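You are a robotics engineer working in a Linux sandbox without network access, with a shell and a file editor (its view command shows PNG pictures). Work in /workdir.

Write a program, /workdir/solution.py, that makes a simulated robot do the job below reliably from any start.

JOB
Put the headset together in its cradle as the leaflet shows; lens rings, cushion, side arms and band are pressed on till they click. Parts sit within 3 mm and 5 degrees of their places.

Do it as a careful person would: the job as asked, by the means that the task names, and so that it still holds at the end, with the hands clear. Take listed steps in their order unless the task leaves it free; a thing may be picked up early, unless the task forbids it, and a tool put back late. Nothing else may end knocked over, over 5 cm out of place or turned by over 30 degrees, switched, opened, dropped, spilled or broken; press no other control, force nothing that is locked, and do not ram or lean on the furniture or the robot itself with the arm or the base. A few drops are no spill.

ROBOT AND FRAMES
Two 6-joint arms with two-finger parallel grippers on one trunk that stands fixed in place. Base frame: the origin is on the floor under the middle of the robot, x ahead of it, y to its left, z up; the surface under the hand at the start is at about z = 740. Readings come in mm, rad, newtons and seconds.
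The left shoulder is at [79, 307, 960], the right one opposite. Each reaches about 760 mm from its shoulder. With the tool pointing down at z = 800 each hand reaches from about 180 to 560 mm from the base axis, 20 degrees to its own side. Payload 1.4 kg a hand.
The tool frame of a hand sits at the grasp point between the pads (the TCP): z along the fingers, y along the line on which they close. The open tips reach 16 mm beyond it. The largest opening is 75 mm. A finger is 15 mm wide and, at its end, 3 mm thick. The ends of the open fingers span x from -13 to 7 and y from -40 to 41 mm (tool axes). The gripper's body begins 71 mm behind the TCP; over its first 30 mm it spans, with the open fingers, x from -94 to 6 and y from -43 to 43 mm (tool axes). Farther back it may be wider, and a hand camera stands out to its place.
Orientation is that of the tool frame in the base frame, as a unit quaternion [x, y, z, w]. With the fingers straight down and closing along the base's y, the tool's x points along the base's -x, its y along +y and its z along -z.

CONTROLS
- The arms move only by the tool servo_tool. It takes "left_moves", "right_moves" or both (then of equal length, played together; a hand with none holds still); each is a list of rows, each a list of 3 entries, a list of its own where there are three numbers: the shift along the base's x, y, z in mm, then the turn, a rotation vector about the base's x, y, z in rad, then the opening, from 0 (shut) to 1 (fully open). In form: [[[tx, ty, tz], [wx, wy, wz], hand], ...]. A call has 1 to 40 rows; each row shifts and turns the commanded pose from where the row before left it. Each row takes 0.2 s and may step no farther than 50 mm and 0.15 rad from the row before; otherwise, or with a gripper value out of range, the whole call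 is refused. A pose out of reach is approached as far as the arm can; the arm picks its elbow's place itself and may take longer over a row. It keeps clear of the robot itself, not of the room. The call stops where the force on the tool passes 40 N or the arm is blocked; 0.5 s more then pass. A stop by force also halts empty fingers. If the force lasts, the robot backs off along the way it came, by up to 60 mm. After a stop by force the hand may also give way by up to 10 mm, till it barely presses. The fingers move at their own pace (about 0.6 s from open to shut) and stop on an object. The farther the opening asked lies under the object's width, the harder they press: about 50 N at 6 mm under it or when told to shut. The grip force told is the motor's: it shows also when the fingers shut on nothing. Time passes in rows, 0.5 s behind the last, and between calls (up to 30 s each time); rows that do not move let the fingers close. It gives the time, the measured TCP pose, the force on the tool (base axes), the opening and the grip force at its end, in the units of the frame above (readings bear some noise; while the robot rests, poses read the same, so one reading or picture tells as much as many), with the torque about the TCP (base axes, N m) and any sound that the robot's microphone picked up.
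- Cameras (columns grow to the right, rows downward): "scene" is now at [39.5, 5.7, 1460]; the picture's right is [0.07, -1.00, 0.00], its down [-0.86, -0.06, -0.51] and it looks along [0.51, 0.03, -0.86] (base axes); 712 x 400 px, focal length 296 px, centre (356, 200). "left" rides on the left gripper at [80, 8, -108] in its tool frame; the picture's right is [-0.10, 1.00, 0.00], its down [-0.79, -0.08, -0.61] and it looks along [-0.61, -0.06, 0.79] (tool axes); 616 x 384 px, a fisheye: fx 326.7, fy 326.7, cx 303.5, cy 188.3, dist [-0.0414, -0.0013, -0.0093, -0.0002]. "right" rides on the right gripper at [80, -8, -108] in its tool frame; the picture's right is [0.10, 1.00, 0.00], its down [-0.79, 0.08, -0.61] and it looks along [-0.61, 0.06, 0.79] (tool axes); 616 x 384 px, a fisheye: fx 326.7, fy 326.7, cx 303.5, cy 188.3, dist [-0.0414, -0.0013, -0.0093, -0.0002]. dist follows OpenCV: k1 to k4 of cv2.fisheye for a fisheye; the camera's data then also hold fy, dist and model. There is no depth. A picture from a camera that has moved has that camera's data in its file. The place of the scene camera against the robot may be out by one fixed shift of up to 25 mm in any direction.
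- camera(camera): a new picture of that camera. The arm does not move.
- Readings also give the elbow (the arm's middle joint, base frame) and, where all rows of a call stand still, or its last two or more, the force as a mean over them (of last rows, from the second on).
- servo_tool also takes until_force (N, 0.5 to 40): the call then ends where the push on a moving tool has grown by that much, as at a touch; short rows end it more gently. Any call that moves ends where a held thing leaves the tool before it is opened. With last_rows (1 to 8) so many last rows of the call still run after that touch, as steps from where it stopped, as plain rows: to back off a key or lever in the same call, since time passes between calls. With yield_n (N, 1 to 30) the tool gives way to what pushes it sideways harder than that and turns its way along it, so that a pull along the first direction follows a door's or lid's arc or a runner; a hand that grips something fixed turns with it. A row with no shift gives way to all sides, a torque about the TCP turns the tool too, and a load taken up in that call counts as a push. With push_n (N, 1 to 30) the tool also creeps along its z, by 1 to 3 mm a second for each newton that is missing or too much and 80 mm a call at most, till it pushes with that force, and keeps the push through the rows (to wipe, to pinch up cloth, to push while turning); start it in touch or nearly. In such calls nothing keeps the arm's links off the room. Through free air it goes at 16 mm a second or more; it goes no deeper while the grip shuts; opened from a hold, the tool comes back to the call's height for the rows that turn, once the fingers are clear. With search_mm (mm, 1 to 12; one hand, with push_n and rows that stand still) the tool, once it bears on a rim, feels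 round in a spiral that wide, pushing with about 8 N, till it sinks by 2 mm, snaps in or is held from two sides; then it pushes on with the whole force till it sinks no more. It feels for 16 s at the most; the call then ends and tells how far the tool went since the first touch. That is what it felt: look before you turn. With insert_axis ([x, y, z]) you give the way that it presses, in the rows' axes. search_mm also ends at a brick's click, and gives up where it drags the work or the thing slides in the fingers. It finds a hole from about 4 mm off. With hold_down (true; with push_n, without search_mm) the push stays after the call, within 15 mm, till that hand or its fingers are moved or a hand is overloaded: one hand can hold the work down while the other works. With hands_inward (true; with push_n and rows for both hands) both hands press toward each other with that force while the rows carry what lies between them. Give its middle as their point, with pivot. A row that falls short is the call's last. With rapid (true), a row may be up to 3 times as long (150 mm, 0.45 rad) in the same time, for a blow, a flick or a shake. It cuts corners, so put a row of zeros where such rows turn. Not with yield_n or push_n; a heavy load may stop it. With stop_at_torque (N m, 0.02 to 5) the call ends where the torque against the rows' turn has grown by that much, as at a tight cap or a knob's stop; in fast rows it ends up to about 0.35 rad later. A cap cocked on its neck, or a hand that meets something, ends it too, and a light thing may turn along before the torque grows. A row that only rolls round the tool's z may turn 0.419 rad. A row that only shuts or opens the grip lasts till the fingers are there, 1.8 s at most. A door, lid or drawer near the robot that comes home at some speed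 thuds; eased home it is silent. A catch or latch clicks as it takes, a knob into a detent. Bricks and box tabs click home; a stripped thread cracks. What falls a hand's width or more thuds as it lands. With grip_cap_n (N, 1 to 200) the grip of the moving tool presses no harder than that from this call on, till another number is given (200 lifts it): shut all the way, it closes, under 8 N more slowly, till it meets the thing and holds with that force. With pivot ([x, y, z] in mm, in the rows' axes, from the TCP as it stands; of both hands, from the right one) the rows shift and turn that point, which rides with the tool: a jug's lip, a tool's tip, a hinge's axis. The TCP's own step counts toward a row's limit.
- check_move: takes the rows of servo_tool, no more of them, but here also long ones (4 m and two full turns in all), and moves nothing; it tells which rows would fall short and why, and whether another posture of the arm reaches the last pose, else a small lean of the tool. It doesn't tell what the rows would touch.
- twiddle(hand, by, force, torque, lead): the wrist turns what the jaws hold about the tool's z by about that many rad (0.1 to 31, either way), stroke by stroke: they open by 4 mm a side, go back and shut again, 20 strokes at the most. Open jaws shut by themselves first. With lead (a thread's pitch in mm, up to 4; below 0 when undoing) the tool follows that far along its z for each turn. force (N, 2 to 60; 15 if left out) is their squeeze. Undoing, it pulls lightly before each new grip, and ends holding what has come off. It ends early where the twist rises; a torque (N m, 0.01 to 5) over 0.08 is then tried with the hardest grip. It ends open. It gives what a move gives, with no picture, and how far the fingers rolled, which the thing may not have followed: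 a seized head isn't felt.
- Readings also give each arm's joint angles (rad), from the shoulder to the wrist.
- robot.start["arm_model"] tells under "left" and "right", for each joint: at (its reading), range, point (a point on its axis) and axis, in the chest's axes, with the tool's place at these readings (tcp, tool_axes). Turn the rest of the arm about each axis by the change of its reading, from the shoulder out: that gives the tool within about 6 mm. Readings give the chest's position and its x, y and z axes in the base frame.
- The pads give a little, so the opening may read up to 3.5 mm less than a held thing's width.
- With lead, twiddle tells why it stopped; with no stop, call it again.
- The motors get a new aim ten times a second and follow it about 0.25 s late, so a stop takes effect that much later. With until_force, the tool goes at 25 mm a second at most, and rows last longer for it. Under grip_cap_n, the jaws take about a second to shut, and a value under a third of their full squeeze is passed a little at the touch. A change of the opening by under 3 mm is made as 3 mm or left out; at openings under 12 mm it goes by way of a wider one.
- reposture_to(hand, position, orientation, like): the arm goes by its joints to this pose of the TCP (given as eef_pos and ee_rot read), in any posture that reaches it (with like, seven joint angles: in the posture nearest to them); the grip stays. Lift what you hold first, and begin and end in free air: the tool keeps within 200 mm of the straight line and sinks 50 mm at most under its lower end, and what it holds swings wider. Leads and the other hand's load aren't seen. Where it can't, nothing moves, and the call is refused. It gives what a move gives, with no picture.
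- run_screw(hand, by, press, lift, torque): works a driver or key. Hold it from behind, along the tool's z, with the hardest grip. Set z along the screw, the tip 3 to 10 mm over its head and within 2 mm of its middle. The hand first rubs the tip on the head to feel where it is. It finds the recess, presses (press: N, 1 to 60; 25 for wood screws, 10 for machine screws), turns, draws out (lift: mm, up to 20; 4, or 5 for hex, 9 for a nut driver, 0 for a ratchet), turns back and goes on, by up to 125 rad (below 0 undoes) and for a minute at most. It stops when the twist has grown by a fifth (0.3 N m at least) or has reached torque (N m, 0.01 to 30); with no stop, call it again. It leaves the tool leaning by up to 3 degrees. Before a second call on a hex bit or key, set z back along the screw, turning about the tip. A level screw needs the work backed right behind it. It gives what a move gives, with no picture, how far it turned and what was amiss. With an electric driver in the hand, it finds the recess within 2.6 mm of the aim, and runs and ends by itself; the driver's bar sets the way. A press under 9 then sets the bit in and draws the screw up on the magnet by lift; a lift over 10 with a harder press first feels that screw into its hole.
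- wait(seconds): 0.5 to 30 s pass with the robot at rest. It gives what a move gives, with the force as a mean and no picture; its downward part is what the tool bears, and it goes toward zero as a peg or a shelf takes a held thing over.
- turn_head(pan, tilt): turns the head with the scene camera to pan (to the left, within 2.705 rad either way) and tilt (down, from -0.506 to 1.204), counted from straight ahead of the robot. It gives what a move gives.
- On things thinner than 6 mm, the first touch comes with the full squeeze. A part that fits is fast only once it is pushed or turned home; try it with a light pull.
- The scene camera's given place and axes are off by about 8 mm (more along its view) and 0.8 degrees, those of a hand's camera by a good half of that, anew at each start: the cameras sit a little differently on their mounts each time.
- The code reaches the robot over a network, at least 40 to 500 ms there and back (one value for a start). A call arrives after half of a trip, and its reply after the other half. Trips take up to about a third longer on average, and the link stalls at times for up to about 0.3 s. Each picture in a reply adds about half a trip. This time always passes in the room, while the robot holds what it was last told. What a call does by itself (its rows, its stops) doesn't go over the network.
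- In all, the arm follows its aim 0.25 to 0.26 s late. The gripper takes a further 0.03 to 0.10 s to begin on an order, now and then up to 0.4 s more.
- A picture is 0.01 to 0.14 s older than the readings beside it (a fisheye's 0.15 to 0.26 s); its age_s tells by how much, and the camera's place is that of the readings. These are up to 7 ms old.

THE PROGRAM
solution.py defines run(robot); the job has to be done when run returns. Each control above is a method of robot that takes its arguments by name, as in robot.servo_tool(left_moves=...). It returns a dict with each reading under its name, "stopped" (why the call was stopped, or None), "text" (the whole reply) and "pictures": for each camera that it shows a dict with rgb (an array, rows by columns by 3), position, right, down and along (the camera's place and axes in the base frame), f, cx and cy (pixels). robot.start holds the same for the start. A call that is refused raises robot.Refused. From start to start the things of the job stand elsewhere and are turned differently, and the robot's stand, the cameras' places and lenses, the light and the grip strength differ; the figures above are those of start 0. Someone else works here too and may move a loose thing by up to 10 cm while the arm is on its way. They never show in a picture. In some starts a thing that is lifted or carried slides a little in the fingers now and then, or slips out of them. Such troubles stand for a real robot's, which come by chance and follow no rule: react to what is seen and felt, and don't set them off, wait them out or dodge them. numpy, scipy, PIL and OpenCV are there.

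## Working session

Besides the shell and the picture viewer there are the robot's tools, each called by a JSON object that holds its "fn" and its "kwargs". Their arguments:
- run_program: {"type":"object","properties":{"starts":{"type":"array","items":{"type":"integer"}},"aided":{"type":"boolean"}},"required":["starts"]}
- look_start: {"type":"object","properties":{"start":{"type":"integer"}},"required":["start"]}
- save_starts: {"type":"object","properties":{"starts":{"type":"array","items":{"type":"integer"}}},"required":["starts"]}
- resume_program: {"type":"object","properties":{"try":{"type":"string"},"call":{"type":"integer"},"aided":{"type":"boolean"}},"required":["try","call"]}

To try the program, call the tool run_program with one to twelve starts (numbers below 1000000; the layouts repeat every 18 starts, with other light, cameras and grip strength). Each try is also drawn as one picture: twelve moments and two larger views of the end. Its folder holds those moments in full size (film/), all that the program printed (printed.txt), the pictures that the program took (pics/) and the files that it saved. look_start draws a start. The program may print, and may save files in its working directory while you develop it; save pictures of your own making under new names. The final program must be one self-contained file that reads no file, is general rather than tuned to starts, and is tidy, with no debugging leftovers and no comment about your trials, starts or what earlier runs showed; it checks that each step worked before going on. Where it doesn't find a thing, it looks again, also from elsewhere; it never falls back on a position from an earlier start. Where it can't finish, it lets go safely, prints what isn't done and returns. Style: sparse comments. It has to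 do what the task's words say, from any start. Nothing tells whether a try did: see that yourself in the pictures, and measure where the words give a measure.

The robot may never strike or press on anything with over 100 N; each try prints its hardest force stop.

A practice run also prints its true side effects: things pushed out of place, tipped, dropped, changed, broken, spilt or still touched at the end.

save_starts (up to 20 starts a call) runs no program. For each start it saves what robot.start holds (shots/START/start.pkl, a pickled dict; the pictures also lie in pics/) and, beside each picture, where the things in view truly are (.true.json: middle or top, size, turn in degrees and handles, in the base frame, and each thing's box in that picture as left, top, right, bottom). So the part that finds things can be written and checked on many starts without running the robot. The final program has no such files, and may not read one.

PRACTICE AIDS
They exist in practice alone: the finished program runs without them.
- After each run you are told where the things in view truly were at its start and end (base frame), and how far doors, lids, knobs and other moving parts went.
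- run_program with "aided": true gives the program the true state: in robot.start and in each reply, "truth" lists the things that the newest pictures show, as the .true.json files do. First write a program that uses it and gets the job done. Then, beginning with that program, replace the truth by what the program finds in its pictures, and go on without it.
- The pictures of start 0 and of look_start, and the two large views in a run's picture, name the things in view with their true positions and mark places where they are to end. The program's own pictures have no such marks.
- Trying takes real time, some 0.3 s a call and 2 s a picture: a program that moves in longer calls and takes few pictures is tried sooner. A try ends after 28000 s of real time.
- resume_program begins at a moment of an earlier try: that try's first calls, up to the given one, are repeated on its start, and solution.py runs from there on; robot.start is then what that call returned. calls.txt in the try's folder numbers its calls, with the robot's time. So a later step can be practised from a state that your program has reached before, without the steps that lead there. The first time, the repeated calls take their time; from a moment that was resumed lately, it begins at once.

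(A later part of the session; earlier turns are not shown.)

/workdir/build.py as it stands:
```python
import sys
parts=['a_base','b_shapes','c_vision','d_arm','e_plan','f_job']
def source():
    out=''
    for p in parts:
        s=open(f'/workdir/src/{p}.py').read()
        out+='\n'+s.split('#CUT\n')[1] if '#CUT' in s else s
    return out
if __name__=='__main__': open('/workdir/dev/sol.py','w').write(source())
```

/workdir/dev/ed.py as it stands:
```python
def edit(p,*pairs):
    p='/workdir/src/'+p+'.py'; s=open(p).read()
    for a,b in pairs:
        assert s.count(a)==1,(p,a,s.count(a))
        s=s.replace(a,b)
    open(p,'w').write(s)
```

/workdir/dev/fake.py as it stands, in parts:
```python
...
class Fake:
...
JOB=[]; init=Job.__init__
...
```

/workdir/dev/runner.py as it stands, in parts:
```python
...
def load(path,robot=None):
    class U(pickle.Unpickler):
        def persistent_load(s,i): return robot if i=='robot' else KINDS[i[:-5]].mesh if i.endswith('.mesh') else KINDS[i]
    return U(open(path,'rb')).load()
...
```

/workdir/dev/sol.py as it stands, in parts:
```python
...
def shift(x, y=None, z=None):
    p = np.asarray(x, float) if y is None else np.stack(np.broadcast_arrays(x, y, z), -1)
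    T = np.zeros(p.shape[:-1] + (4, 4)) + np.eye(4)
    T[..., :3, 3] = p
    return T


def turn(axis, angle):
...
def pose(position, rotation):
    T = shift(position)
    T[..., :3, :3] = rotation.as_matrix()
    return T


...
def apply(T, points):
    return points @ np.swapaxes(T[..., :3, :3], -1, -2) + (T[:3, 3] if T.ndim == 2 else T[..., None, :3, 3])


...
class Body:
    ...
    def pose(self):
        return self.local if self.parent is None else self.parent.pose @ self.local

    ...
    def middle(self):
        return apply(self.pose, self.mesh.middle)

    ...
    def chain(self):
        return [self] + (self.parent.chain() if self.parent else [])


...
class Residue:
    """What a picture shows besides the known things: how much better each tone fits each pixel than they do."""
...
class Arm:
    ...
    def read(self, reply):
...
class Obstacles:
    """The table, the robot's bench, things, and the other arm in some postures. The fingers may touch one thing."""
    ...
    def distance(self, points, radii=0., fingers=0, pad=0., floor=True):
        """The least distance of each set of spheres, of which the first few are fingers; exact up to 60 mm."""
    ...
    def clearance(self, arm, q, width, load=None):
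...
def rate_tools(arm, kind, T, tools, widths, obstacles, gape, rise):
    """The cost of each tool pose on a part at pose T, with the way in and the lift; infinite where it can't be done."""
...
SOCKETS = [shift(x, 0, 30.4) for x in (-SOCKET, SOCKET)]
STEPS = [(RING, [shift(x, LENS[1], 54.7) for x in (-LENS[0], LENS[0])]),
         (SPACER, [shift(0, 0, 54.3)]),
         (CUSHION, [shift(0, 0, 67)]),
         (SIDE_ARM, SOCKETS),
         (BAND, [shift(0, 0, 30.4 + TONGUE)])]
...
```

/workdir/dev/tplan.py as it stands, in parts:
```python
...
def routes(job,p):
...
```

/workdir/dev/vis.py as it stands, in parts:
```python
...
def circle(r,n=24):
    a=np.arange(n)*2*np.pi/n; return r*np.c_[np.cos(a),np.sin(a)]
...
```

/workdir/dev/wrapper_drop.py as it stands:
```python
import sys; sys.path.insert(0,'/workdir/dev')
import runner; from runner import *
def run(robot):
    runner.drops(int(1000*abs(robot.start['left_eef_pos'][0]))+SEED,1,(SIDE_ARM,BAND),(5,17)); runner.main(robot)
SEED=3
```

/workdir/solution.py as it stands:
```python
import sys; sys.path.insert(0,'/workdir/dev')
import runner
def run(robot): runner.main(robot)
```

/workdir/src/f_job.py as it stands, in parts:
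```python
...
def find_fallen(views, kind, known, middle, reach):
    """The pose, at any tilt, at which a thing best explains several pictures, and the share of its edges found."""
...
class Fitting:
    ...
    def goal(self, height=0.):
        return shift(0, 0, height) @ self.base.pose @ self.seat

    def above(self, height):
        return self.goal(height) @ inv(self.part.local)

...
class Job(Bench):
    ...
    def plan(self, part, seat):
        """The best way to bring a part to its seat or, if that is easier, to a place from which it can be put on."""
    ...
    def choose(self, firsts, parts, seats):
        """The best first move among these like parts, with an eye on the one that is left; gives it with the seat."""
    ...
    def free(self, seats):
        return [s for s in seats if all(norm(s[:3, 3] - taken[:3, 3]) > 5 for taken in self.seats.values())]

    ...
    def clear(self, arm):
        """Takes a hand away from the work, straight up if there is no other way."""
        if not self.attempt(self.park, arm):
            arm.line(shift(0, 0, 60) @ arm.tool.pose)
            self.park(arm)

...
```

View /workdir/pics/s.png

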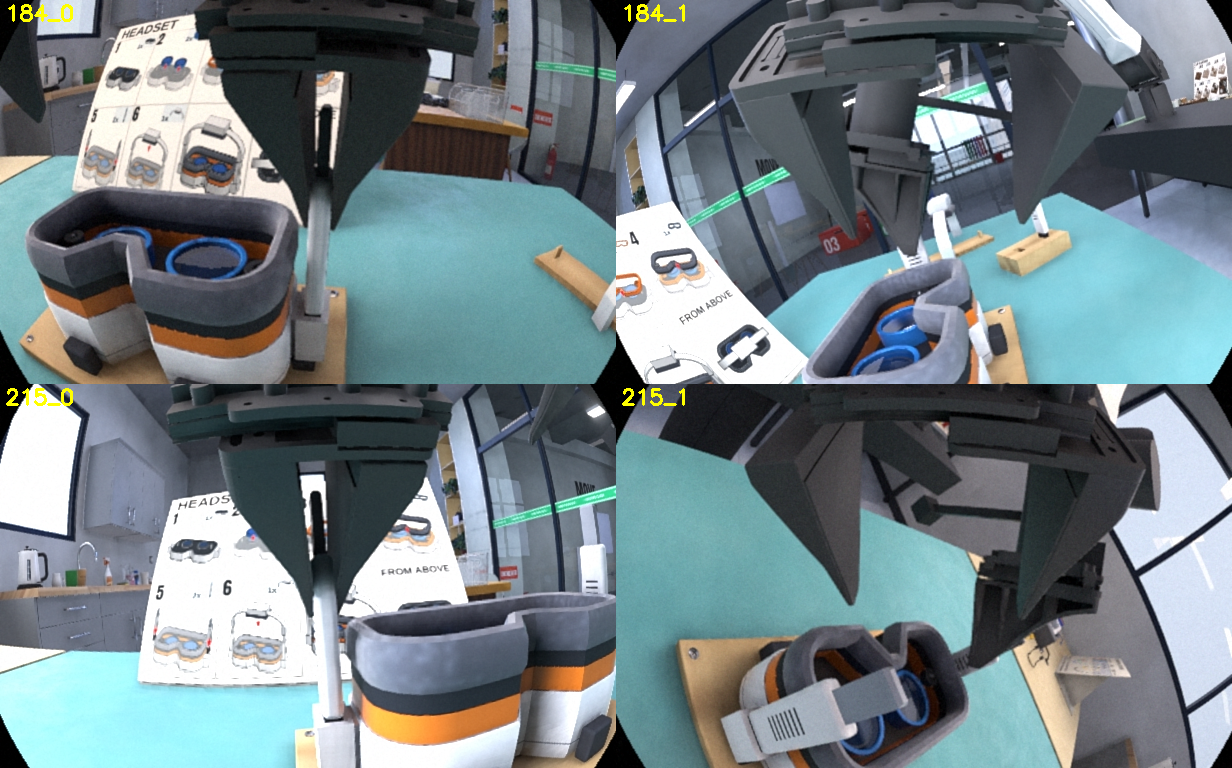

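{"fn": "run_program", "kwargs": {"starts": [67,68,69,70,71,72,73,74,75,76,77,78]}}

```text
start 67: the program ran to its end; ended at 730 s after 322 calls; force stops 0; side effects: none; picture: runs/029_start67/film.png
truly, at the start (base frame, mm): spacer frame middle [484.0, 305.0, 746.0], turned 161.0 degrees; lens ring middle [458.0, 143.0, 747.0], turned 152.0 degrees; side arm middle [468.0, -215.0, 807.0], turned -17.0 degrees; lens ring middle [397.0, -18.0, 747.0], turned 178.0 degrees; side arm middle [511.0, -228.0, 807.0], turned -17.0 degrees; face cushion middle [699.0, 381.0, 754.0], turned 141.0 degrees; battery band middle [549.0, -342.0, 798.0], turned 172.0 degrees; slotted block middle [490.0, -222.0, 752.0], turned -17.0 degrees
truly, at the end (base frame, mm): spacer frame middle [599.0, 70.0, 800.0], turned -90.0 degrees; lens ring middle [609.0, 102.0, 802.0], turned 122.0 degrees; side arm middle [599.0, -24.0, 832.0], turned -90.0 degrees; lens ring middle [609.0, 38.0, 802.0], turned -167.0 degrees; side arm middle [599.0, 164.0, 832.0], turned 88.0 degrees; face cushion middle [599.0, 70.0, 820.0], turned -90.0 degrees; battery band middle [599.0, 70.0, 919.0], turned -90.0 degrees
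the fingers missed the cushion
the cushion is no longer where it was
the cushion did not click
The headset is together.

start 68: the program ran to its end; ended at 640 s after 297 calls; force stops 0; side effects: none; picture: runs/029_start68/film.png
truly, at the start (base frame, mm): spacer frame middle [546.0, 252.0, 746.0], turned -11.0 degrees; lens ring middle [470.0, 95.0, 747.0], turned -167.0 degrees; side arm middle [450.0, -196.0, 807.0], turned -12.0 degrees; lens ring middle [433.0, -47.0, 747.0], turned 174.0 degrees; side arm middle [494.0, -205.0, 807.0], turned -12.0 degrees; face cushion middle [467.0, 446.0, 754.0], turned -117.0 degrees; battery band middle [682.0, -401.0, 798.0], turned 108.0 degrees; slotted block middle [472.0, -200.0, 752.0], turned -12.0 degrees
truly, at the end (base frame, mm): spacer frame middle [599.0, 70.0, 800.0], turned -90.0 degrees; lens ring middle [609.0, 38.0, 802.0], turned -180.0 degrees; side arm middle [600.0, 164.0, 832.0], turned 91.0 degrees; lens ring middle [609.0, 102.0, 802.0], turned 174.0 degrees; side arm middle [599.0, -24.0, 832.0], turned -90.0 degrees; face cushion middle [599.0, 70.0, 820.0], turned -90.0 degrees; battery band middle [599.0, 70.0, 919.0], turned 90.0 degrees
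the cushion did not click
The headset is together.

start 69: the program ran to its end; ended at 628 s after 261 calls; force stops 0; side effects: none; picture: runs/029_start69/film.png
truly, at the start (base frame, mm): spacer frame middle [370.0, 372.0, 746.0], turned -175.0 degrees; lens ring middle [333.0, 193.0, 747.0], turned 153.0 degrees; side arm middle [496.0, -71.0, 807.0], turned 12.0 degrees; lens ring middle [365.0, -26.0, 747.0], turned 84.0 degrees; side arm middle [540.0, -62.0, 807.0], turned 12.0 degrees; face cushion middle [396.0, 540.0, 754.0], turned -139.0 degrees; battery band middle [560.0, -268.0, 798.0], turned 149.0 degrees; slotted block middle [518.0, -66.0, 752.0], turned 12.0 degrees; band rest middle [529.0, -192.0, 751.0], turned 2.0 degrees; headset visor middle [500.0, 170.0, 783.0], turned -90.0 degrees
truly, at the end (base frame, mm): spacer frame middle [499.0, 169.0, 800.0], turned -90.0 degrees; lens ring middle [509.0, 137.0, 802.0], turned -176.0 degrees; side arm middle [499.0, 75.0, 832.0], turned 90.0 degrees; lens ring middle [509.0, 201.0, 802.0], turned 83.0 degrees; side arm middle [499.0, 263.0, 832.0], turned 89.0 degrees; face cushion middle [499.0, 169.0, 820.0], turned -90.0 degrees; battery band middle [499.0, 169.0, 919.0], turned -90.0 degrees
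The headset is together.

start 70: the program ran to its end; ended at 549 s after 246 calls; force stops 0; side effects: none; picture: runs/029_start70/film.png
truly, at the start (base frame, mm): spacer frame middle [459.0, 261.0, 746.0], turned -20.0 degrees; lens ring middle [347.0, -26.0, 747.0], turned 130.0 degrees; side arm middle [400.0, -197.0, 807.0], turned -15.0 degrees; lens ring middle [539.0, -96.0, 747.0], turned -40.0 degrees; side arm middle [443.0, -208.0, 807.0], turned -15.0 degrees; face cushion middle [512.0, 427.0, 754.0], turned -27.0 degrees; battery band middle [511.0, -400.0, 798.0], turned -130.0 degrees; slotted block middle [422.0, -203.0, 752.0], turned -15.0 degrees; band rest middle [480.0, -305.0, 751.0], turned 0.0 degrees; headset visor middle [500.0, 70.0, 783.0], turned -90.0 degrees
truly, at the end (base frame, mm): spacer frame middle [499.0, 69.0, 800.0], turned -90.0 degrees; lens ring middle [509.0, 101.0, 802.0], turned 130.0 degrees; side arm middle [499.0, 163.0, 832.0], turned -89.0 degrees; lens ring middle [509.0, 37.0, 802.0], turned 5.0 degrees; side arm middle [499.0, -25.0, 832.0], turned -89.0 degrees; face cushion middle [499.0, 69.0, 820.0], turned -90.0 degrees; battery band middle [499.0, 69.0, 919.0], turned -90.0 degrees
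The headset is together.

start 71: the program ran to its end; ended at 590 s after 279 calls; force stops 0; side effects: none; picture: runs/029_start71/film.png
truly, at the start (base frame, mm): spacer frame middle [369.0, 193.0, 746.0], turned 83.0 degrees; lens ring middle [354.0, -97.0, 747.0], turned 66.0 degrees; side arm middle [471.0, -132.0, 807.0], turned 21.0 degrees; lens ring middle [603.0, -77.0, 747.0], turned 2.0 degrees; side arm middle [513.0, -116.0, 807.0], turned 21.0 degrees; face cushion middle [467.0, 413.0, 754.0], turned 14.0 degrees; battery band middle [394.0, -383.0, 794.0], turned -171.0 degrees; headset visor middle [500.0, 70.0, 783.0], turned -90.0 degrees; band rest middle [396.0, -325.0, 751.0], turned 26.0 degrees; slotted block middle [492.0, -124.0, 752.0], turned 21.0 degrees
truly, at the end (base frame, mm): spacer frame middle [499.0, 69.0, 800.0], turned -90.0 degrees; lens ring middle [509.0, 101.0, 802.0], turned 60.0 degrees; side arm middle [499.0, 163.0, 832.0], turned 89.0 degrees; lens ring middle [509.0, 37.0, 802.0], turned 2.0 degrees; side arm middle [499.0, -25.0, 832.0], turned 90.0 degrees; face cushion middle [499.0, 69.0, 820.0], turned -90.0 degrees; battery band middle [499.0, 69.0, 919.0], turned -90.0 degrees
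the cushion did not click
The headset is together.

start 72: the program ran to its end; ended at 631 s after 269 calls; force stops 0; side effects: none; picture: runs/029_start72/film.png
truly, at the start (base frame, mm): spacer frame middle [436.0, 202.0, 746.0], turned 10.0 degrees; lens ring middle [386.0, -210.0, 747.0], turned 65.0 degrees; side arm middle [475.0, -214.0, 807.0], turned 24.0 degrees; lens ring middle [607.0, -246.0, 747.0], turned 18.0 degrees; side arm middle [516.0, -196.0, 807.0], turned 24.0 degrees; face cushion middle [434.0, 383.0, 754.0], turned 141.0 degrees; battery band middle [618.0, -498.0, 794.0], turned 72.0 degrees; headset visor middle [500.0, -30.0, 783.0], turned -90.0 degrees; slotted block middle [496.0, -205.0, 752.0], turned 24.0 degrees
truly, at the end (base frame, mm): spacer frame middle [499.0, -30.0, 800.0], turned -89.0 degrees; lens ring middle [510.0, -62.0, 802.0], turned 35.0 degrees; side arm middle [499.0, 64.0, 832.0], turned 92.0 degrees; lens ring middle [509.0, 2.0, 802.0], turned 49.0 degrees; side arm middle [500.0, -124.0, 832.0], turned 91.0 degrees; face cushion middle [499.0, -30.0, 820.0], turned -89.0 degrees; battery band middle [499.0, -30.0, 919.0], turned 91.0 degrees
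The headset is together.

start 73: the program ran to its end; ended at 564 s after 241 calls; force stops 0; side effects: none; picture: runs/029_start73/film.png
truly, at the start (base frame, mm): spacer frame middle [351.0, -53.0, 746.0], turned -92.0 degrees; lens ring middle [621.0, -135.0, 747.0], turned -32.0 degrees; side arm middle [460.0, -229.0, 807.0], turned 12.0 degrees; lens ring middle [355.0, -296.0, 747.0], turned -76.0 degrees; side arm middle [504.0, -219.0, 807.0], turned 12.0 degrees; face cushion middle [455.0, 264.0, 754.0], turned -122.0 degrees; battery band middle [437.0, -428.0, 798.0], turned 29.0 degrees; slotted block middle [482.0, -224.0, 752.0], turned 12.0 degrees; band rest middle [523.0, -415.0, 751.0], turned 8.0 degrees; headset visor middle [500.0, -30.0, 783.0], turned -90.0 degrees
truly, at the end (base frame, mm): spacer frame middle [500.0, -30.0, 800.0], turned -89.0 degrees; lens ring middle [509.0, 1.0, 802.0], turned -2.0 degrees; side arm middle [498.0, 63.0, 832.0], turned 92.0 degrees; lens ring middle [511.0, -62.0, 802.0], turned 30.0 degrees; side arm middle [502.0, -125.0, 832.0], turned 93.0 degrees; face cushion middle [500.0, -31.0, 820.0], turned -89.0 degrees; battery band middle [500.0, -31.0, 919.0], turned 91.0 degrees
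the spacer is no longer where it was
The headset is together.

start 74: the program ran to its end; ended at 626 s after 285 calls; force stops 0; side effects: none; picture: runs/029_start74/film.png
truly, at the start (base frame, mm): spacer frame middle [568.0, 189.0, 746.0], turned -175.0 degrees; lens ring middle [360.0, 39.0, 747.0], turned 110.0 degrees; side arm middle [358.0, -235.0, 807.0], turned 23.0 degrees; lens ring middle [561.0, -260.0, 747.0], turned -85.0 degrees; side arm middle [400.0, -217.0, 807.0], turned 23.0 degrees; face cushion middle [572.0, 365.0, 754.0], turned -1.0 degrees; battery band middle [511.0, -438.0, 794.0], turned 88.0 degrees; slotted block middle [379.0, -226.0, 752.0], turned 23.0 degrees; band rest middle [540.0, -377.0, 751.0], turned 20.0 degrees; headset visor middle [500.0, 20.0, 783.0], turned -90.0 degrees
truly, at the end (base frame, mm): spacer frame middle [499.0, 19.0, 800.0], turned -90.0 degrees; lens ring middle [509.0, 51.0, 802.0], turned 124.0 degrees; side arm middle [499.0, 113.0, 832.0], turned 89.0 degrees; lens ring middle [509.0, -13.0, 802.0], turned -57.0 degrees; side arm middle [499.0, -75.0, 832.0], turned 91.0 degrees; face cushion middle [499.0, 19.0, 820.0], turned -90.0 degrees; battery band middle [499.0, 19.0, 919.0], turned -90.0 degrees
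the cushion slipped out of the fingers
The headset is together.

start 75: the program ran to its end; ended at 593 s after 246 calls; force stops 0; side effects: none; picture: runs/029_start75/film.png
truly, at the start (base frame, mm): spacer frame middle [377.0, 256.0, 746.0], turned 10.0 degrees; lens ring middle [360.0, 43.0, 747.0], turned -122.0 degrees; side arm middle [482.0, -81.0, 807.0], turned 1.0 degrees; lens ring middle [353.0, -172.0, 747.0], turned 175.0 degrees; side arm middle [527.0, -80.0, 807.0], turned 1.0 degrees; face cushion middle [398.0, 457.0, 754.0], turned 59.0 degrees; battery band middle [596.0, -338.0, 794.0], turned 83.0 degrees; headset visor middle [500.0, 70.0, 783.0], turned -90.0 degrees; slotted block middle [505.0, -81.0, 752.0], turned 1.0 degrees; band rest middle [512.0, -286.0, 751.0], turned -1.0 degrees; leaflet middle [726.0, 204.0, 873.0], turned -98.0 degrees
truly, at the end (base frame, mm): spacer frame middle [499.0, 69.0, 800.0], turned -90.0 degrees; lens ring middle [509.0, 101.0, 802.0], turned -122.0 degrees; side arm middle [499.0, 163.0, 832.0], turned -90.0 degrees; lens ring middle [509.0, 37.0, 802.0], turned -83.0 degrees; side arm middle [499.0, -25.0, 832.0], turned -89.0 degrees; face cushion middle [499.0, 69.0, 820.0], turned -90.0 degrees; battery band middle [499.0, 69.0, 919.0], turned 90.0 degrees
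the lens ring is no longer where it was
The headset is together.

start 76: the program ran to its end; ended at 540 s after 242 calls; force stops 0; side effects: none; picture: runs/029_start76/film.png
truly, at the start (base frame, mm): spacer frame middle [383.0, 305.0, 746.0], turned -161.0 degrees; lens ring middle [384.0, 25.0, 747.0], turned 126.0 degrees; side arm middle [470.0, -130.0, 807.0], turned -40.0 degrees; lens ring middle [643.0, -197.0, 747.0], turned 0.0 degrees; side arm middle [505.0, -158.0, 807.0], turned -40.0 degrees; face cushion middle [517.0, 444.0, 754.0], turned 1.0 degrees; battery band middle [602.0, -368.0, 798.0], turned 173.0 degrees; headset visor middle [500.0, 70.0, 783.0], turned -90.0 degrees; slotted block middle [487.0, -144.0, 752.0], turned -40.0 degrees
truly, at the end (base frame, mm): spacer frame middle [499.0, 69.0, 800.0], turned -90.0 degrees; lens ring middle [509.0, 101.0, 802.0], turned 96.0 degrees; side arm middle [499.0, 163.0, 832.0], turned -92.0 degrees; lens ring middle [509.0, 37.0, 802.0], turned 44.0 degrees; side arm middle [499.0, -25.0, 832.0], turned -89.0 degrees; face cushion middle [499.0, 69.0, 820.0], turned -90.0 degrees; battery band middle [499.0, 69.0, 919.0], turned -90.0 degrees
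The headset is together.

start 77: the program ran to its end; ended at 608 s after 276 calls; force stops 0; side effects: none; picture: runs/029_start77/film.png
truly, at the start (base frame, mm): spacer frame middle [357.0, 230.0, 746.0], turned -83.0 degrees; lens ring middle [403.0, -11.0, 747.0], turned 5.0 degrees; side arm middle [462.0, -159.0, 807.0], turned -1.0 degrees; lens ring middle [518.0, -25.0, 747.0], turned 179.0 degrees; side arm middle [507.0, -159.0, 807.0], turned -1.0 degrees; face cushion middle [396.0, 526.0, 754.0], turned 90.0 degrees; battery band middle [433.0, -320.0, 798.0], turned -148.0 degrees; band rest middle [461.0, -265.0, 751.0], turned 10.0 degrees; slotted block middle [485.0, -159.0, 752.0], turned -1.0 degrees; headset visor middle [500.0, 120.0, 783.0], turned -90.0 degrees
truly, at the end (base frame, mm): spacer frame middle [499.0, 119.0, 800.0], turned -90.0 degrees; lens ring middle [509.0, 151.0, 802.0], turned -53.0 degrees; side arm middle [499.0, 213.0, 832.0], turned -88.0 degrees; lens ring middle [509.0, 87.0, 802.0], turned 151.0 degrees; side arm middle [499.0, 25.0, 832.0], turned -90.0 degrees; face cushion middle [499.0, 119.0, 820.0], turned -90.0 degrees; battery band middle [499.0, 119.0, 919.0], turned -90.0 degrees
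the lens ring is no longer where it was
the cushion did not click
The headset is together.

start 78: the program ran to its end; ended at 570 s after 250 calls; force stops 0; side effects: none; picture: runs/029_start78/film.png
truly, at the start (base frame, mm): spacer frame middle [474.0, 222.0, 746.0], turned -4.0 degrees; lens ring middle [303.0, -174.0, 747.0], turned 89.0 degrees; side arm middle [474.0, -168.0, 807.0], turned 31.0 degrees; lens ring middle [399.0, 57.0, 747.0], turned 131.0 degrees; side arm middle [513.0, -145.0, 807.0], turned 31.0 degrees; face cushion middle [398.0, 390.0, 754.0], turned -111.0 degrees; battery band middle [459.0, -422.0, 798.0], turned -29.0 degrees; slotted block middle [494.0, -156.0, 752.0], turned 31.0 degrees; band rest middle [392.0, -365.0, 751.0], turned 2.0 degrees; headset visor middle [500.0, 20.0, 783.0], turned -90.0 degrees; leaflet middle [693.0, -2.0, 873.0], turned -92.0 degrees
truly, at the end (base frame, mm): spacer frame middle [499.0, 19.0, 800.0], turned -90.0 degrees; lens ring middle [509.0, -13.0, 802.0], turned 42.0 degrees; side arm middle [499.0, 113.0, 832.0], turned 90.0 degrees; lens ring middle [509.0, 51.0, 802.0], turned 68.0 degrees; side arm middle [499.0, -75.0, 832.0], turned 91.0 degrees; face cushion middle [499.0, 19.0, 820.0], turned -90.0 degrees; battery band middle [499.0, 19.0, 919.0], turned 90.0 degrees; band rest middle [392.0, -365.0, 751.0], turned 2.0 degrees
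The headset is together.
```

```bash
cd /workdir; python3 dev/sm.py 029
```

```text
67: |24 leL16 s |53 leL15 s |86 spL142 |122 cuL72~ <130 the fingers missed the cushion> |132 cuL94~ <135 the cushion is no longer where it was> |137 cuL72~ |155 cuL5 <182 the cushion did not click> s !b |214 siR25 s |244 siL28k s !b |287 baR97 s END322
68: |24 leL16 s |51 leL16 s |82 spL5 |116 cuL5 <146 the cushion did not click> s |178 siL27 a a s |235 siR25 s |268 baR55 s END297
69: |24 leL11 s |54 leL7 s |79 spL24 |110 cuL24 s |138 siL23 s |170 siR63 s |200 baR27 a s END261
70: |24 leL12 s |53 leR15 s |89 spL1 |121 cuL1 s |149 siL62 s |182 siR24 s |215 baR27 s END246
71: |24 leL12 s |57 leR16 s |89 spL16 |122 cuL0 <149 the cushion did not click> s |179 siL24 s |211 siR62 s |244 baR27 s END279
72: |24 leR14 s |49 leR12 s |77 spL3 |114 cuL16~ |131 cuL3 s |156 siR24 s |190 siR61 a s |238 baR90k s END269
73: |24 leR15 s |51 leR12 s |79 spR26 <82 the spacer is no longer where it was> moved81 |84 spR122 |114 cuL3 s |144 siR22 s |176 siR23 s |207 baR26 s END241
74: |24 leR13 s |52 leL12 s |83 spL26 |121 cuL1 !d <130 the cushion slipped out of the fingers> |144 cuL4 s |175 siR22 s |207 siL25 s |238 baR26 slid8mm/3d@251 a s END285
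75: |24 leL14 <27 the lens ring is no longer where it was> moved50 |30 leR14 s |59 leL12 s |88 spL1 |120 cuL0 s |151 siR25 s |181 siL62 s |210 baR100 s END246
76: |24 leR15 s |55 leL12 s |81 spL25 |114 cuL1 s |142 siR24 s |175 siL62 s |209 baR27 s END242
77: |24 leL13 <27 the lens ring is no longer where it was> moved64 |29 leL16 s |56 leL12 s |84 spL1 |118 cuL0 <146 the cushion did not click> s |178 siR23 s |209 siL63 s |245 baR27 s END276
78: |24 leR13 s |49 leL13 s |76 spL2 |111 cuL1 s |141 siR22 s |183 siL24 s |219 baR26 s END250
```

```bash
cd /workdir && W=210 ./nv 029_start67 119 "lean|lookouts|hunt|study|find|checkpoint" | head -42; grep -n '!!' runs/029_start67/notes.txt | cut -c1-260
```

```text
[119] after [-0 -0.2 0.2 -0 0 -0.3] 0.80 640
[122] refound cushion [0.9 3.8 0.7]
[122] cushion left 16.29 72 0 [510 360 740]
[125] close 0.87
[125] settle [-6 -3.7 -8.5] [-0.8 -8.5 20 -13.7 3.6 -0.3]
[126] settle [1.2 0 4.5] [-1.9 -14.2 25 -17.3 6 -1.6]
[127] settle [1.3 0.1 4.6] [-2.9 -20.2 30.8 -21.7 8.3 -3 ]
[128] at grasp [2.3 0.7 13.8 0 -0.6 -0 ] [1.2, 1.2, 0.7]
[128] width 23.10 9.30 [2.3 0.7 13.8 0 -0.6 -0 ]
[130] TROUBLE the fingers missed the cushion
[132] refound cushion [0 2.8 0.9]
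[132] cushion left 16.28 94 0 [510 360 740]
[135] close 0.28
[135] TROUBLE the cushion is no longer where it was
[137] refound cushion [0.9 0.6 0.4]
[137] cushion left 17.32 72 0 [510 360 740]
[140] close 0.83
[140] settle [-0.2 2.3 -4.1] [-0.5 2 2 0.2 1.7 -0.5]
[141] settle [-0.4 1.1 -1.9] [-0.5 2.4 4.2 -2.1 1.9 -0.1]
[142] settle [-1 1 -9.2] [-0.5 5.3 2.4 -0.6 1.9 -0.1]
[143] settle [0.4 1.3 0.3] [-0.5 5.1 2.4 -1.6 1.9 -0.1]
[143] at grasp [-0.4 -1.2 -0.3 -0.1 0.1 -0.2] [-5.2, -1.0, 0.2]
[144] width 9 9.30 [1.5 -0.8 0.9 0 -0.4 -0.2]
[148] settle [-1.2 -0.3 -2.8] [1.6 -0.4 13.1 -18.4 -3.8 -0.9]
[149] settle [-0.8 -0.4 -1.9] [1.6 -0.4 16.3 -22.4 -4.7 -0.9]
[150] down [-1.7 0.9 -0.9 0.3 0.6 -0.1] [-3.0, -0.4, 4.8]
[155] refound cushion [0.8 0.4 0.2]
[155] cushion left 3.92 5 0 direct
[158] close 0.89
[158] settle [-4 -0.6 -3 ] [-0.9 -0 4.2 -2 2.5 0.5]
[159] settle [0.1 0.7 -1.1] [-1.1 -0 5 -2 4.4 -1.6]
[160] settle [-0.1 -0.3 -6.9] [-1.1 -0.7 8.1 -6.3 4.3 -0.8]
[161] settle [0 -0.8 -0.1] [-1.1 -0.8 8.3 -6.4 4.3 -1.1]
[161] at grasp [-0 0.8 0.1 -0.1 -0 0.2] [2.4, 1.1, 0.3]
[162] width 10.50 9.30 [-0.3 -0.1 -0.2 -0.4 -0.1 0 ]
[165] watching [265.2 -71.7 241.3]
[167] seen [-0.3 2.9 26.4 0.5 -1.8 4.8] 0.84/392 0.82/476 blur 0.48 [0 3 -1.6 -3.6 -1.4 -3.2]
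[167] settle [0.3 -2.9 -0.4] [2.2 3.2 -5.3 1.3 -5.4 -0.1]
[168] settle [-0.4 -0.1 -0.6] [1.6 2.6 -4.2 0.7 -4.1 1.6]
[169] settle [1.7 -0.9 2.1] [1.6 3 -7.2 1.1 -5.3 1.3]
[170] settle [-0.8 0.7 -2.7] [1.6 3 -4.1 1.1 -5 1.3]
[172] seen [0.8 -1 17.2 0.1 -0.3 0.1] 0.82/397 0.83/482 blur 0.43 [-0.2 0.2 0.3 -0.1 -0.1 0 ]
346:[205]   !! right [] stopped in row 15 (right hand): the arm was blocked; the commanded pose is now the measured one 9.00
477:[282]   !! left [] stopped in row 15 (left hand): the arm was blocked; the commanded pose is now the measured one 8.40
```

```bash
cd /workdir && sed -n '335,350p;468,482p' runs/029_start67/notes.txt | cut -c1-200; python3 - <<'E'
import pickle,numpy as np
np.set_printoptions(precision=2,suppress=True,linewidth=200)
f=open('/workdir/runs/029_start67/calls.pkl','rb'); pickle.load(f); n=0
while True:
    try: name,kw,r=pickle.load(f)
    except EOFError: break
    n+=1
    if n in (125,126,127,128) : print(n,name,len(kw.get('left_moves',[])),np.array(r['left_eef_pos']),np.array(r['left_joint angles']),r['left_contact_force'],r['stopped'], np.sum([x[0] for x in kw.get('left_moves',[[[0,0,0]]])],0))
E
```

```text
[196]      settle [1.4 1.  2.8] [  1.6   4.9 -15.5  12.6  -0.1  -0.3]
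[197]      settle [-0.1  0.  -8.4] [  1.6   6.3 -14.2   9.9  -0.1  -0.3]
[198]      settle [-0.2  2.9  0. ] [  1.6   7.2 -15.1   8.3  -0.1  -0.3]
[199]      settle [-1.3 -1.5 -1.6] [  1.5   7.4 -15.2  12.2  -0.1  -0.3]
[200]      settle [-0.7  0.4 -0.3] [  1.5   7.4 -15.2  13.   -0.9  -0.3]
[200]   at grasp [ 0.7 -0.5  0.3  0.1 -0.1 -0. ] [-3.1, -2.4, 0.6]
[201]   width 9.00 9.30 [ 0.5 -1.1  0.8 -0.1 -0.1  0. ]
[202]    ends 7 [-1.3 -0.1 -2.  -0.   0.4 -0.1] [0.5, -0.6, 5.9]
[203]    ends 7 [-0.9 -1.4 -1.9 -0.2  0.4  0.1] [1.8, 1.6, 7.2]
[204]   heard snap
[204]    ends 12 [-2.8  0.  -4.6 -0.   0.6 -0.2] [3.6, -1.0, 10.4]
[205]   !! right [] stopped in row 15 (right hand): the arm was blocked; the commanded pose is now the measured one 9.00
[205]    ends 12 [ 0.9 -0.6 -1.4  0.1 -0.2  0. ] [1.1, 0.6, 0.4]
[211] == checkpoint next 757s real, 63s cpu
[214]    find slotted block 0.88 0.97 324 [ 507.2 -203.1  740.6]
[214]    find slotted block 0.88 0.96 324 [ 507.2 -203.1  740.6]
[280]      hunt side arm [[0.62, 46.33], [0.87, 33.46]] 54.64 56.92
[280]      hunt side arm [[0.62, 45.71], [0.87, 32.63]] 56.92 53.35
[280]   study {'cradle': '0.00/2 0.93/203', 'visor': '0.89/29 0.78/119', 'spacer': '0.90/66 0.84/159', 'cushio': '0.77/153 0.87/449', 'side a': '0.62/45 0.87/32', 'lens r': '0.00/0 0.90/58'} [ 0.7 -0.
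[280]    seen [-0.  -0.1  1.   0.2  0.1  0.4] 0.62/45 0.87/32 blur 1.51 [ 0.1 -0.1 -0.3 -0.4  0.2 -0.1]
[280]    lean 0 21 [-0.  -0.1  1.   0.2  0.1  0.4] [-0.2, -0.4, 2.3]
[280]    lean 0 0.50 [-0.  -0.1  1.   0.2  0.1  0.4] [-0.2, -0.4, 2.3]
[281]    lean 0 27 [-0.4  0.5  0.7 -0.  -0.1  0.3] [-0.4, -1.4, 0.2]
[281]    lean 0 0.50 [-0.4  0.5  0.7 -0.  -0.1  0.3] [-0.4, -1.4, 0.2]
[282]   heard snap
[282]   !! left [] stopped in row 15 (left hand): the arm was blocked; the commanded pose is now the measured one 8.40
[283]   opened [-8.2  1.8 -9.   0.4  1.9  0.6]
[284] == checkpoint next 1116s real, 97s cpu
[287]    find band 0.88 0.94 214 [ 571.7 -321.8  743.3]
[287]    find band 0.88 0.94 215 [ 571.7 -321.8  743.2]
[287]    find band 0.88 0.94 214 [ 571.7 -321.8  743.2]Traceback (most recent call last):
  File "<stdin>", line 8, in <module>
KeyError: 'left_eef_pos'
```

```bash
cd /workdir && cat > dev/fuzz.py <<'E'
# fuzz.py a b : plans on layouts whose loose things are shifted and turned at random
import sys; args=sys.argv[1:]; sys.argv=['x']; exec(open('/workdir/dev/tplan.py').read().split('for n in map')[0])
def layout(seed):
    rng=np.random.default_rng(seed); n=seed%18
    JOB.clear(); job=Job(Fake(n)); job.things,job.cradle,job.visor=load(f'/workdir/dev/job{n}.pkl')
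    for b in job.things:
        b.kind=KINDS[[k for k,v in KINDS.items() if v.name==b.kind.name and not k.startswith('FULL')][0]]; b.mesh=b.kind.mesh
    for b in job.things:
        if b.parent is None and b.kind in (RING,SPACER,CUSHION,BAND,BLOCK):
            T0=b.pose
            for _ in range(60):
                a=rng.uniform(0,6.28); r=rng.uniform(0,70); yaw=rng.uniform(-.5,.5) if b.kind is BLOCK else rng.uniform(-3.14,3.14)
                b.pose=shift(r*np.cos(a),r*np.sin(a),0)@T0@turn('z',yaw); P=apply(b.pose,b.mesh.P[::7])
                ob=Obstacles([x for x in job.things if b not in x.chain() and not (b.kind is BAND and x.kind is REST)])
                if ob.distance(P[None],floor=False)[0]>25 and P[:,0].min()>275 and np.hypot(b.middle[0]-79,abs(b.middle[1])-307)<630: break
            else: b.pose=T0
    return job
def play(seed):
    job=layout(seed); line=f'{seed}'; t=time.time(); bad=False
    for kind,seats in STEPS:
        k=0
        while job.free(seats):
            parts=[b for b in job.things if b.kind is kind and b not in job.seats]; k+=1
            p,seat=job.choose(parts,parts,job.free(seats))
            if not p.arm or k>7:
                line+=f' |{kind.name[:4]} NONE '+str([(b.middle[:2].round(),round(np.degrees(np.arctan2(b.pose[1,0],b.pose[0,0])))) for b in parts]); bad=True
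                for b,s in zip(parts,job.free(seats)): b.parent,b.local=job.visor,s; job.seats[b]=s
                break
            r=routes(job,p); bad|='!' in r
            if p.cost>11 or r: line+=f' |{kind.name[:4]} {p.arm.name[0]}{p.cost:.1f}'+r+('' if p.final else ' via')
            p.part.parent,p.part.local=p.base,p.place
            if p.final: job.seats[p.part]=p.place
    print('BAD ' if bad else 'ok  ',line,f'{time.time()-t:.0f}s',flush=True)
if args:
    for seed in range(int(args[0]),int(args[1])): play(seed)
E
(OMP_NUM_THREADS=1 python3 dev/fuzz.py 0 36 > /tmp/f1.txt 2>&1 &); OMP_NUM_THREADS=1 python3 dev/fuzz.py 36 72 > /tmp/f2.txt 2>&1; sleep 20; cat /tmp/f1.txt /tmp/f2.txt | grep -c "^ok"; cat /tmp/f1.txt /tmp/f2.txt | grep -v "^ok   [0-9]* [0-9]*s" | cut -c1-220
```

```text
72
ok   67 |cush l22.7 via 5s
```

```bash
cd /workdir && sed -i 's/r=rng.uniform(0,70)/r=rng.uniform(40,100)/; s/\[0\]>25 and P/[0]>8 and P/; s/<630: break/<690: break/' dev/fuzz.py; (OMP_NUM_THREADS=1 python3 dev/fuzz.py 100 145 > /tmp/f1.txt 2>&1 &); OMP_NUM_THREADS=1 timeout 560 python3 dev/fuzz.py 145 190 > /tmp/f2.txt 2>&1; sleep 15; cat /tmp/f1.txt /tmp/f2.txt | grep -c "^ok"; cat /tmp/f1.txt /tmp/f2.txt | grep -v "^ok   [0-9]* [0-9]*s" | cut -c1-220
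```

```text
86
ok   104 |spac l11.8 via 3s
BAD  130 |lens NONE [(array([ 694., -179.]), 119)] 9s
ok   139 |cush l15.0 via 6s
BAD  146 |lens NONE [(array([ 535., -291.]), -20)] 8s
ok   158 |spac l12.0 via 5s
BAD  171 |band r5.6!!! 18s
BAD  175 |cush NONE [(array([754., 388.]), 74)] 4s
ok   185 |lens r13.5 via 26s
ok   188 |spac l12.4 via 3s
```

```bash
cd /workdir && cat > /tmp/d.py <<'E'
import sys; sys.argv=['x']; exec(open('/workdir/dev/fuzz.py').read())
ims=[]
for seed in (130,146,171,175):
    job=layout(seed); im=np.full((330,640,3),255,np.uint8)
    for b in job.things:
        for p in apply(b.pose,b.mesh.P): cv2.circle(im,(int(320-p[1]/2),int(330-(p[0]-220)/2)),0,(0,0,0) if b.kind is not RING else (255,0,0),-1)
    cv2.putText(im,str(seed),(5,20),0,.6,(0,0,255)); ims.append(im)
cv2.imwrite('/workdir/pics/s.png',np.vstack([np.hstack(ims[:2]),np.hstack(ims[2:])]))
r0=route
def route(arm,goal,ob,m):
    t=time.time(); r=r0(arm,goal,ob,m)
    if r is None:
        ld=arm.held and apply(arm.held.local, arm.held.mesh.P[::len(arm.held.mesh.P) // 120 + 1])
        print(m,arm.name,bool(arm.held),np.round(arm.q,2).tolist(),np.round(goal,2).tolist(),ob.clearance(arm,np.linspace(arm.q,goal,12),max(arm.width,arm.opening),ld),round(time.time()-t))
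    return r
play(171)
E
python3 /tmp/d.py
```

```text
28 right False [-1.3, -0.2, 1.75, 1.45, 0.0, 0.0] [0.96, 0.29, 2.73, -0.76, -1.21, -0.66] [ 60.    60.    60.    60.    60.    60.    60.    60.    31.38   0.72 -13.66   7.65] 3
14 right False [-1.3, -0.2, 1.75, 1.45, 0.0, 0.0] [0.96, 0.29, 2.73, -0.76, -1.21, -0.66] [ 60.    60.    60.    60.    60.    60.    60.    60.    31.38   0.72 -13.66   7.65] 3
BAD  171 |band r5.6!!! 18s
```

View /workdir/pics/s.png

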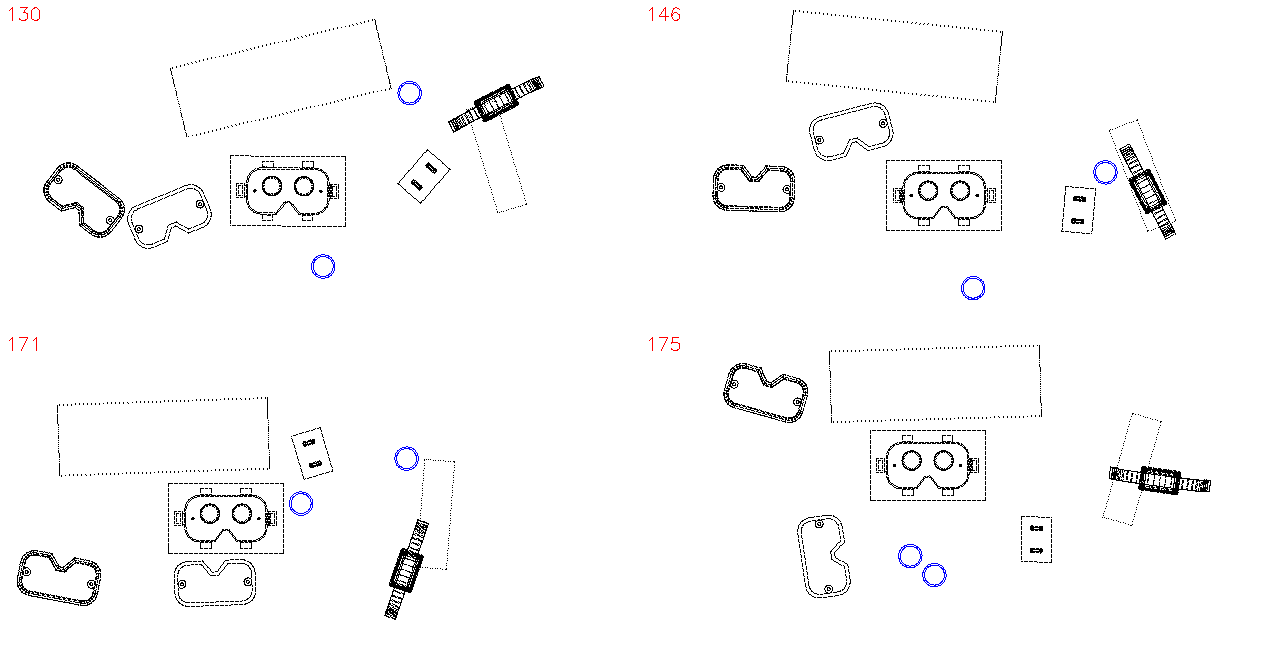

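```bash
cd /workdir && cat > /tmp/e.py <<'E'
import sys; sys.path.insert(0,'/workdir/dev')
from ed import edit
edit('e_plan',("""            cost[ok] += np.where((tight > 1) & (wide > 6), 2 / np.maximum(tight, 1) + 12 / np.maximum(wide, 1), np.inf)
""","""            squeeze = 2 / np.maximum(tight, 1) + 12 / np.maximum(wide, 1) + 20 * (wide < 6)
            cost[ok] += np.where(np.minimum(tight, wide) > 1, squeeze, np.inf)
"""))
E
python3 /tmp/e.py; python3 build.py; cat > /tmp/d.py <<'E'
import sys; sys.argv=['x']; exec(open('/workdir/dev/fuzz.py').read())
for s in (130,146,175): play(s)
for f,S in (('026_start5/fa/170',SOCKETS),('026_start6/fa/279',SOCKETS),('025_start4/fa/140',STEPS[0][1])):
    job,pics,part,known,middle,reach=load(f'/workdir/runs/{f}.pkl')
    for b in job.things:
        b.kind=KINDS[[k for k,v in KINDS.items() if v.name==b.kind.name and not k.startswith('FULL')][0]]
    part.pose,_=find_fallen([Residue(p,known) for p in pics],part.kind,known,middle,90); job.tried=defaultdict(float)
    for s in job.free(S):
        p=job.plan(part,s); print(f,part.middle,p.cost,p.arm and p.arm.name,p.grasp,p.skew,p.final,p.base and p.base.kind.name)
E
python3 /tmp/d.py
```

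```text
BAD  130 |lens NONE [(array([ 694., -179.]), 119)] 10s
ok   146 |lens r29.8 13s
BAD  175 |cush NONE [(array([754., 388.]), 74)] 4s
026_start5/fa/170 [ 530.05 -253.85  749.23] 25.691553501094088 right 164 0.0 False None
026_start5/fa/170 [ 530.05 -253.85  749.23] 21.44694234370901 right 158 -0.4886921905584123 True visor
026_start6/fa/279 [558.   -86.53 750.13] inf None None None None None
025_start4/fa/140 [541.83 -40.24 757.56] inf None None None None None
```

```bash
cd /workdir && cat > /tmp/e.py <<'E'
import sys; sys.path.insert(0,'/workdir/dev')
from ed import edit
edit('f_job',("""            if np.isinf(rate_tools(self.arm, part.kind, self.goal(), self.above(0)[None, None], np.r_[self.arm.width], obstacles, 8, 20)):
""","""            tools, widths = self.above(0)[None, None], np.r_[self.arm.width]
            if rate_tools(self.arm, part.kind, self.goal(), tools, widths, obstacles, 8, 20) > 25:
"""))
E
python3 /tmp/e.py; python3 build.py; sed -i 's/(SIDE_ARM,BAND),(5,17)/(CUSHION,BAND),(8,21)/; s/SEED=3/SEED=4/' dev/wrapper_drop.py; cp dev/wrapper_drop.py solution.py
```

```text
(no output)
```

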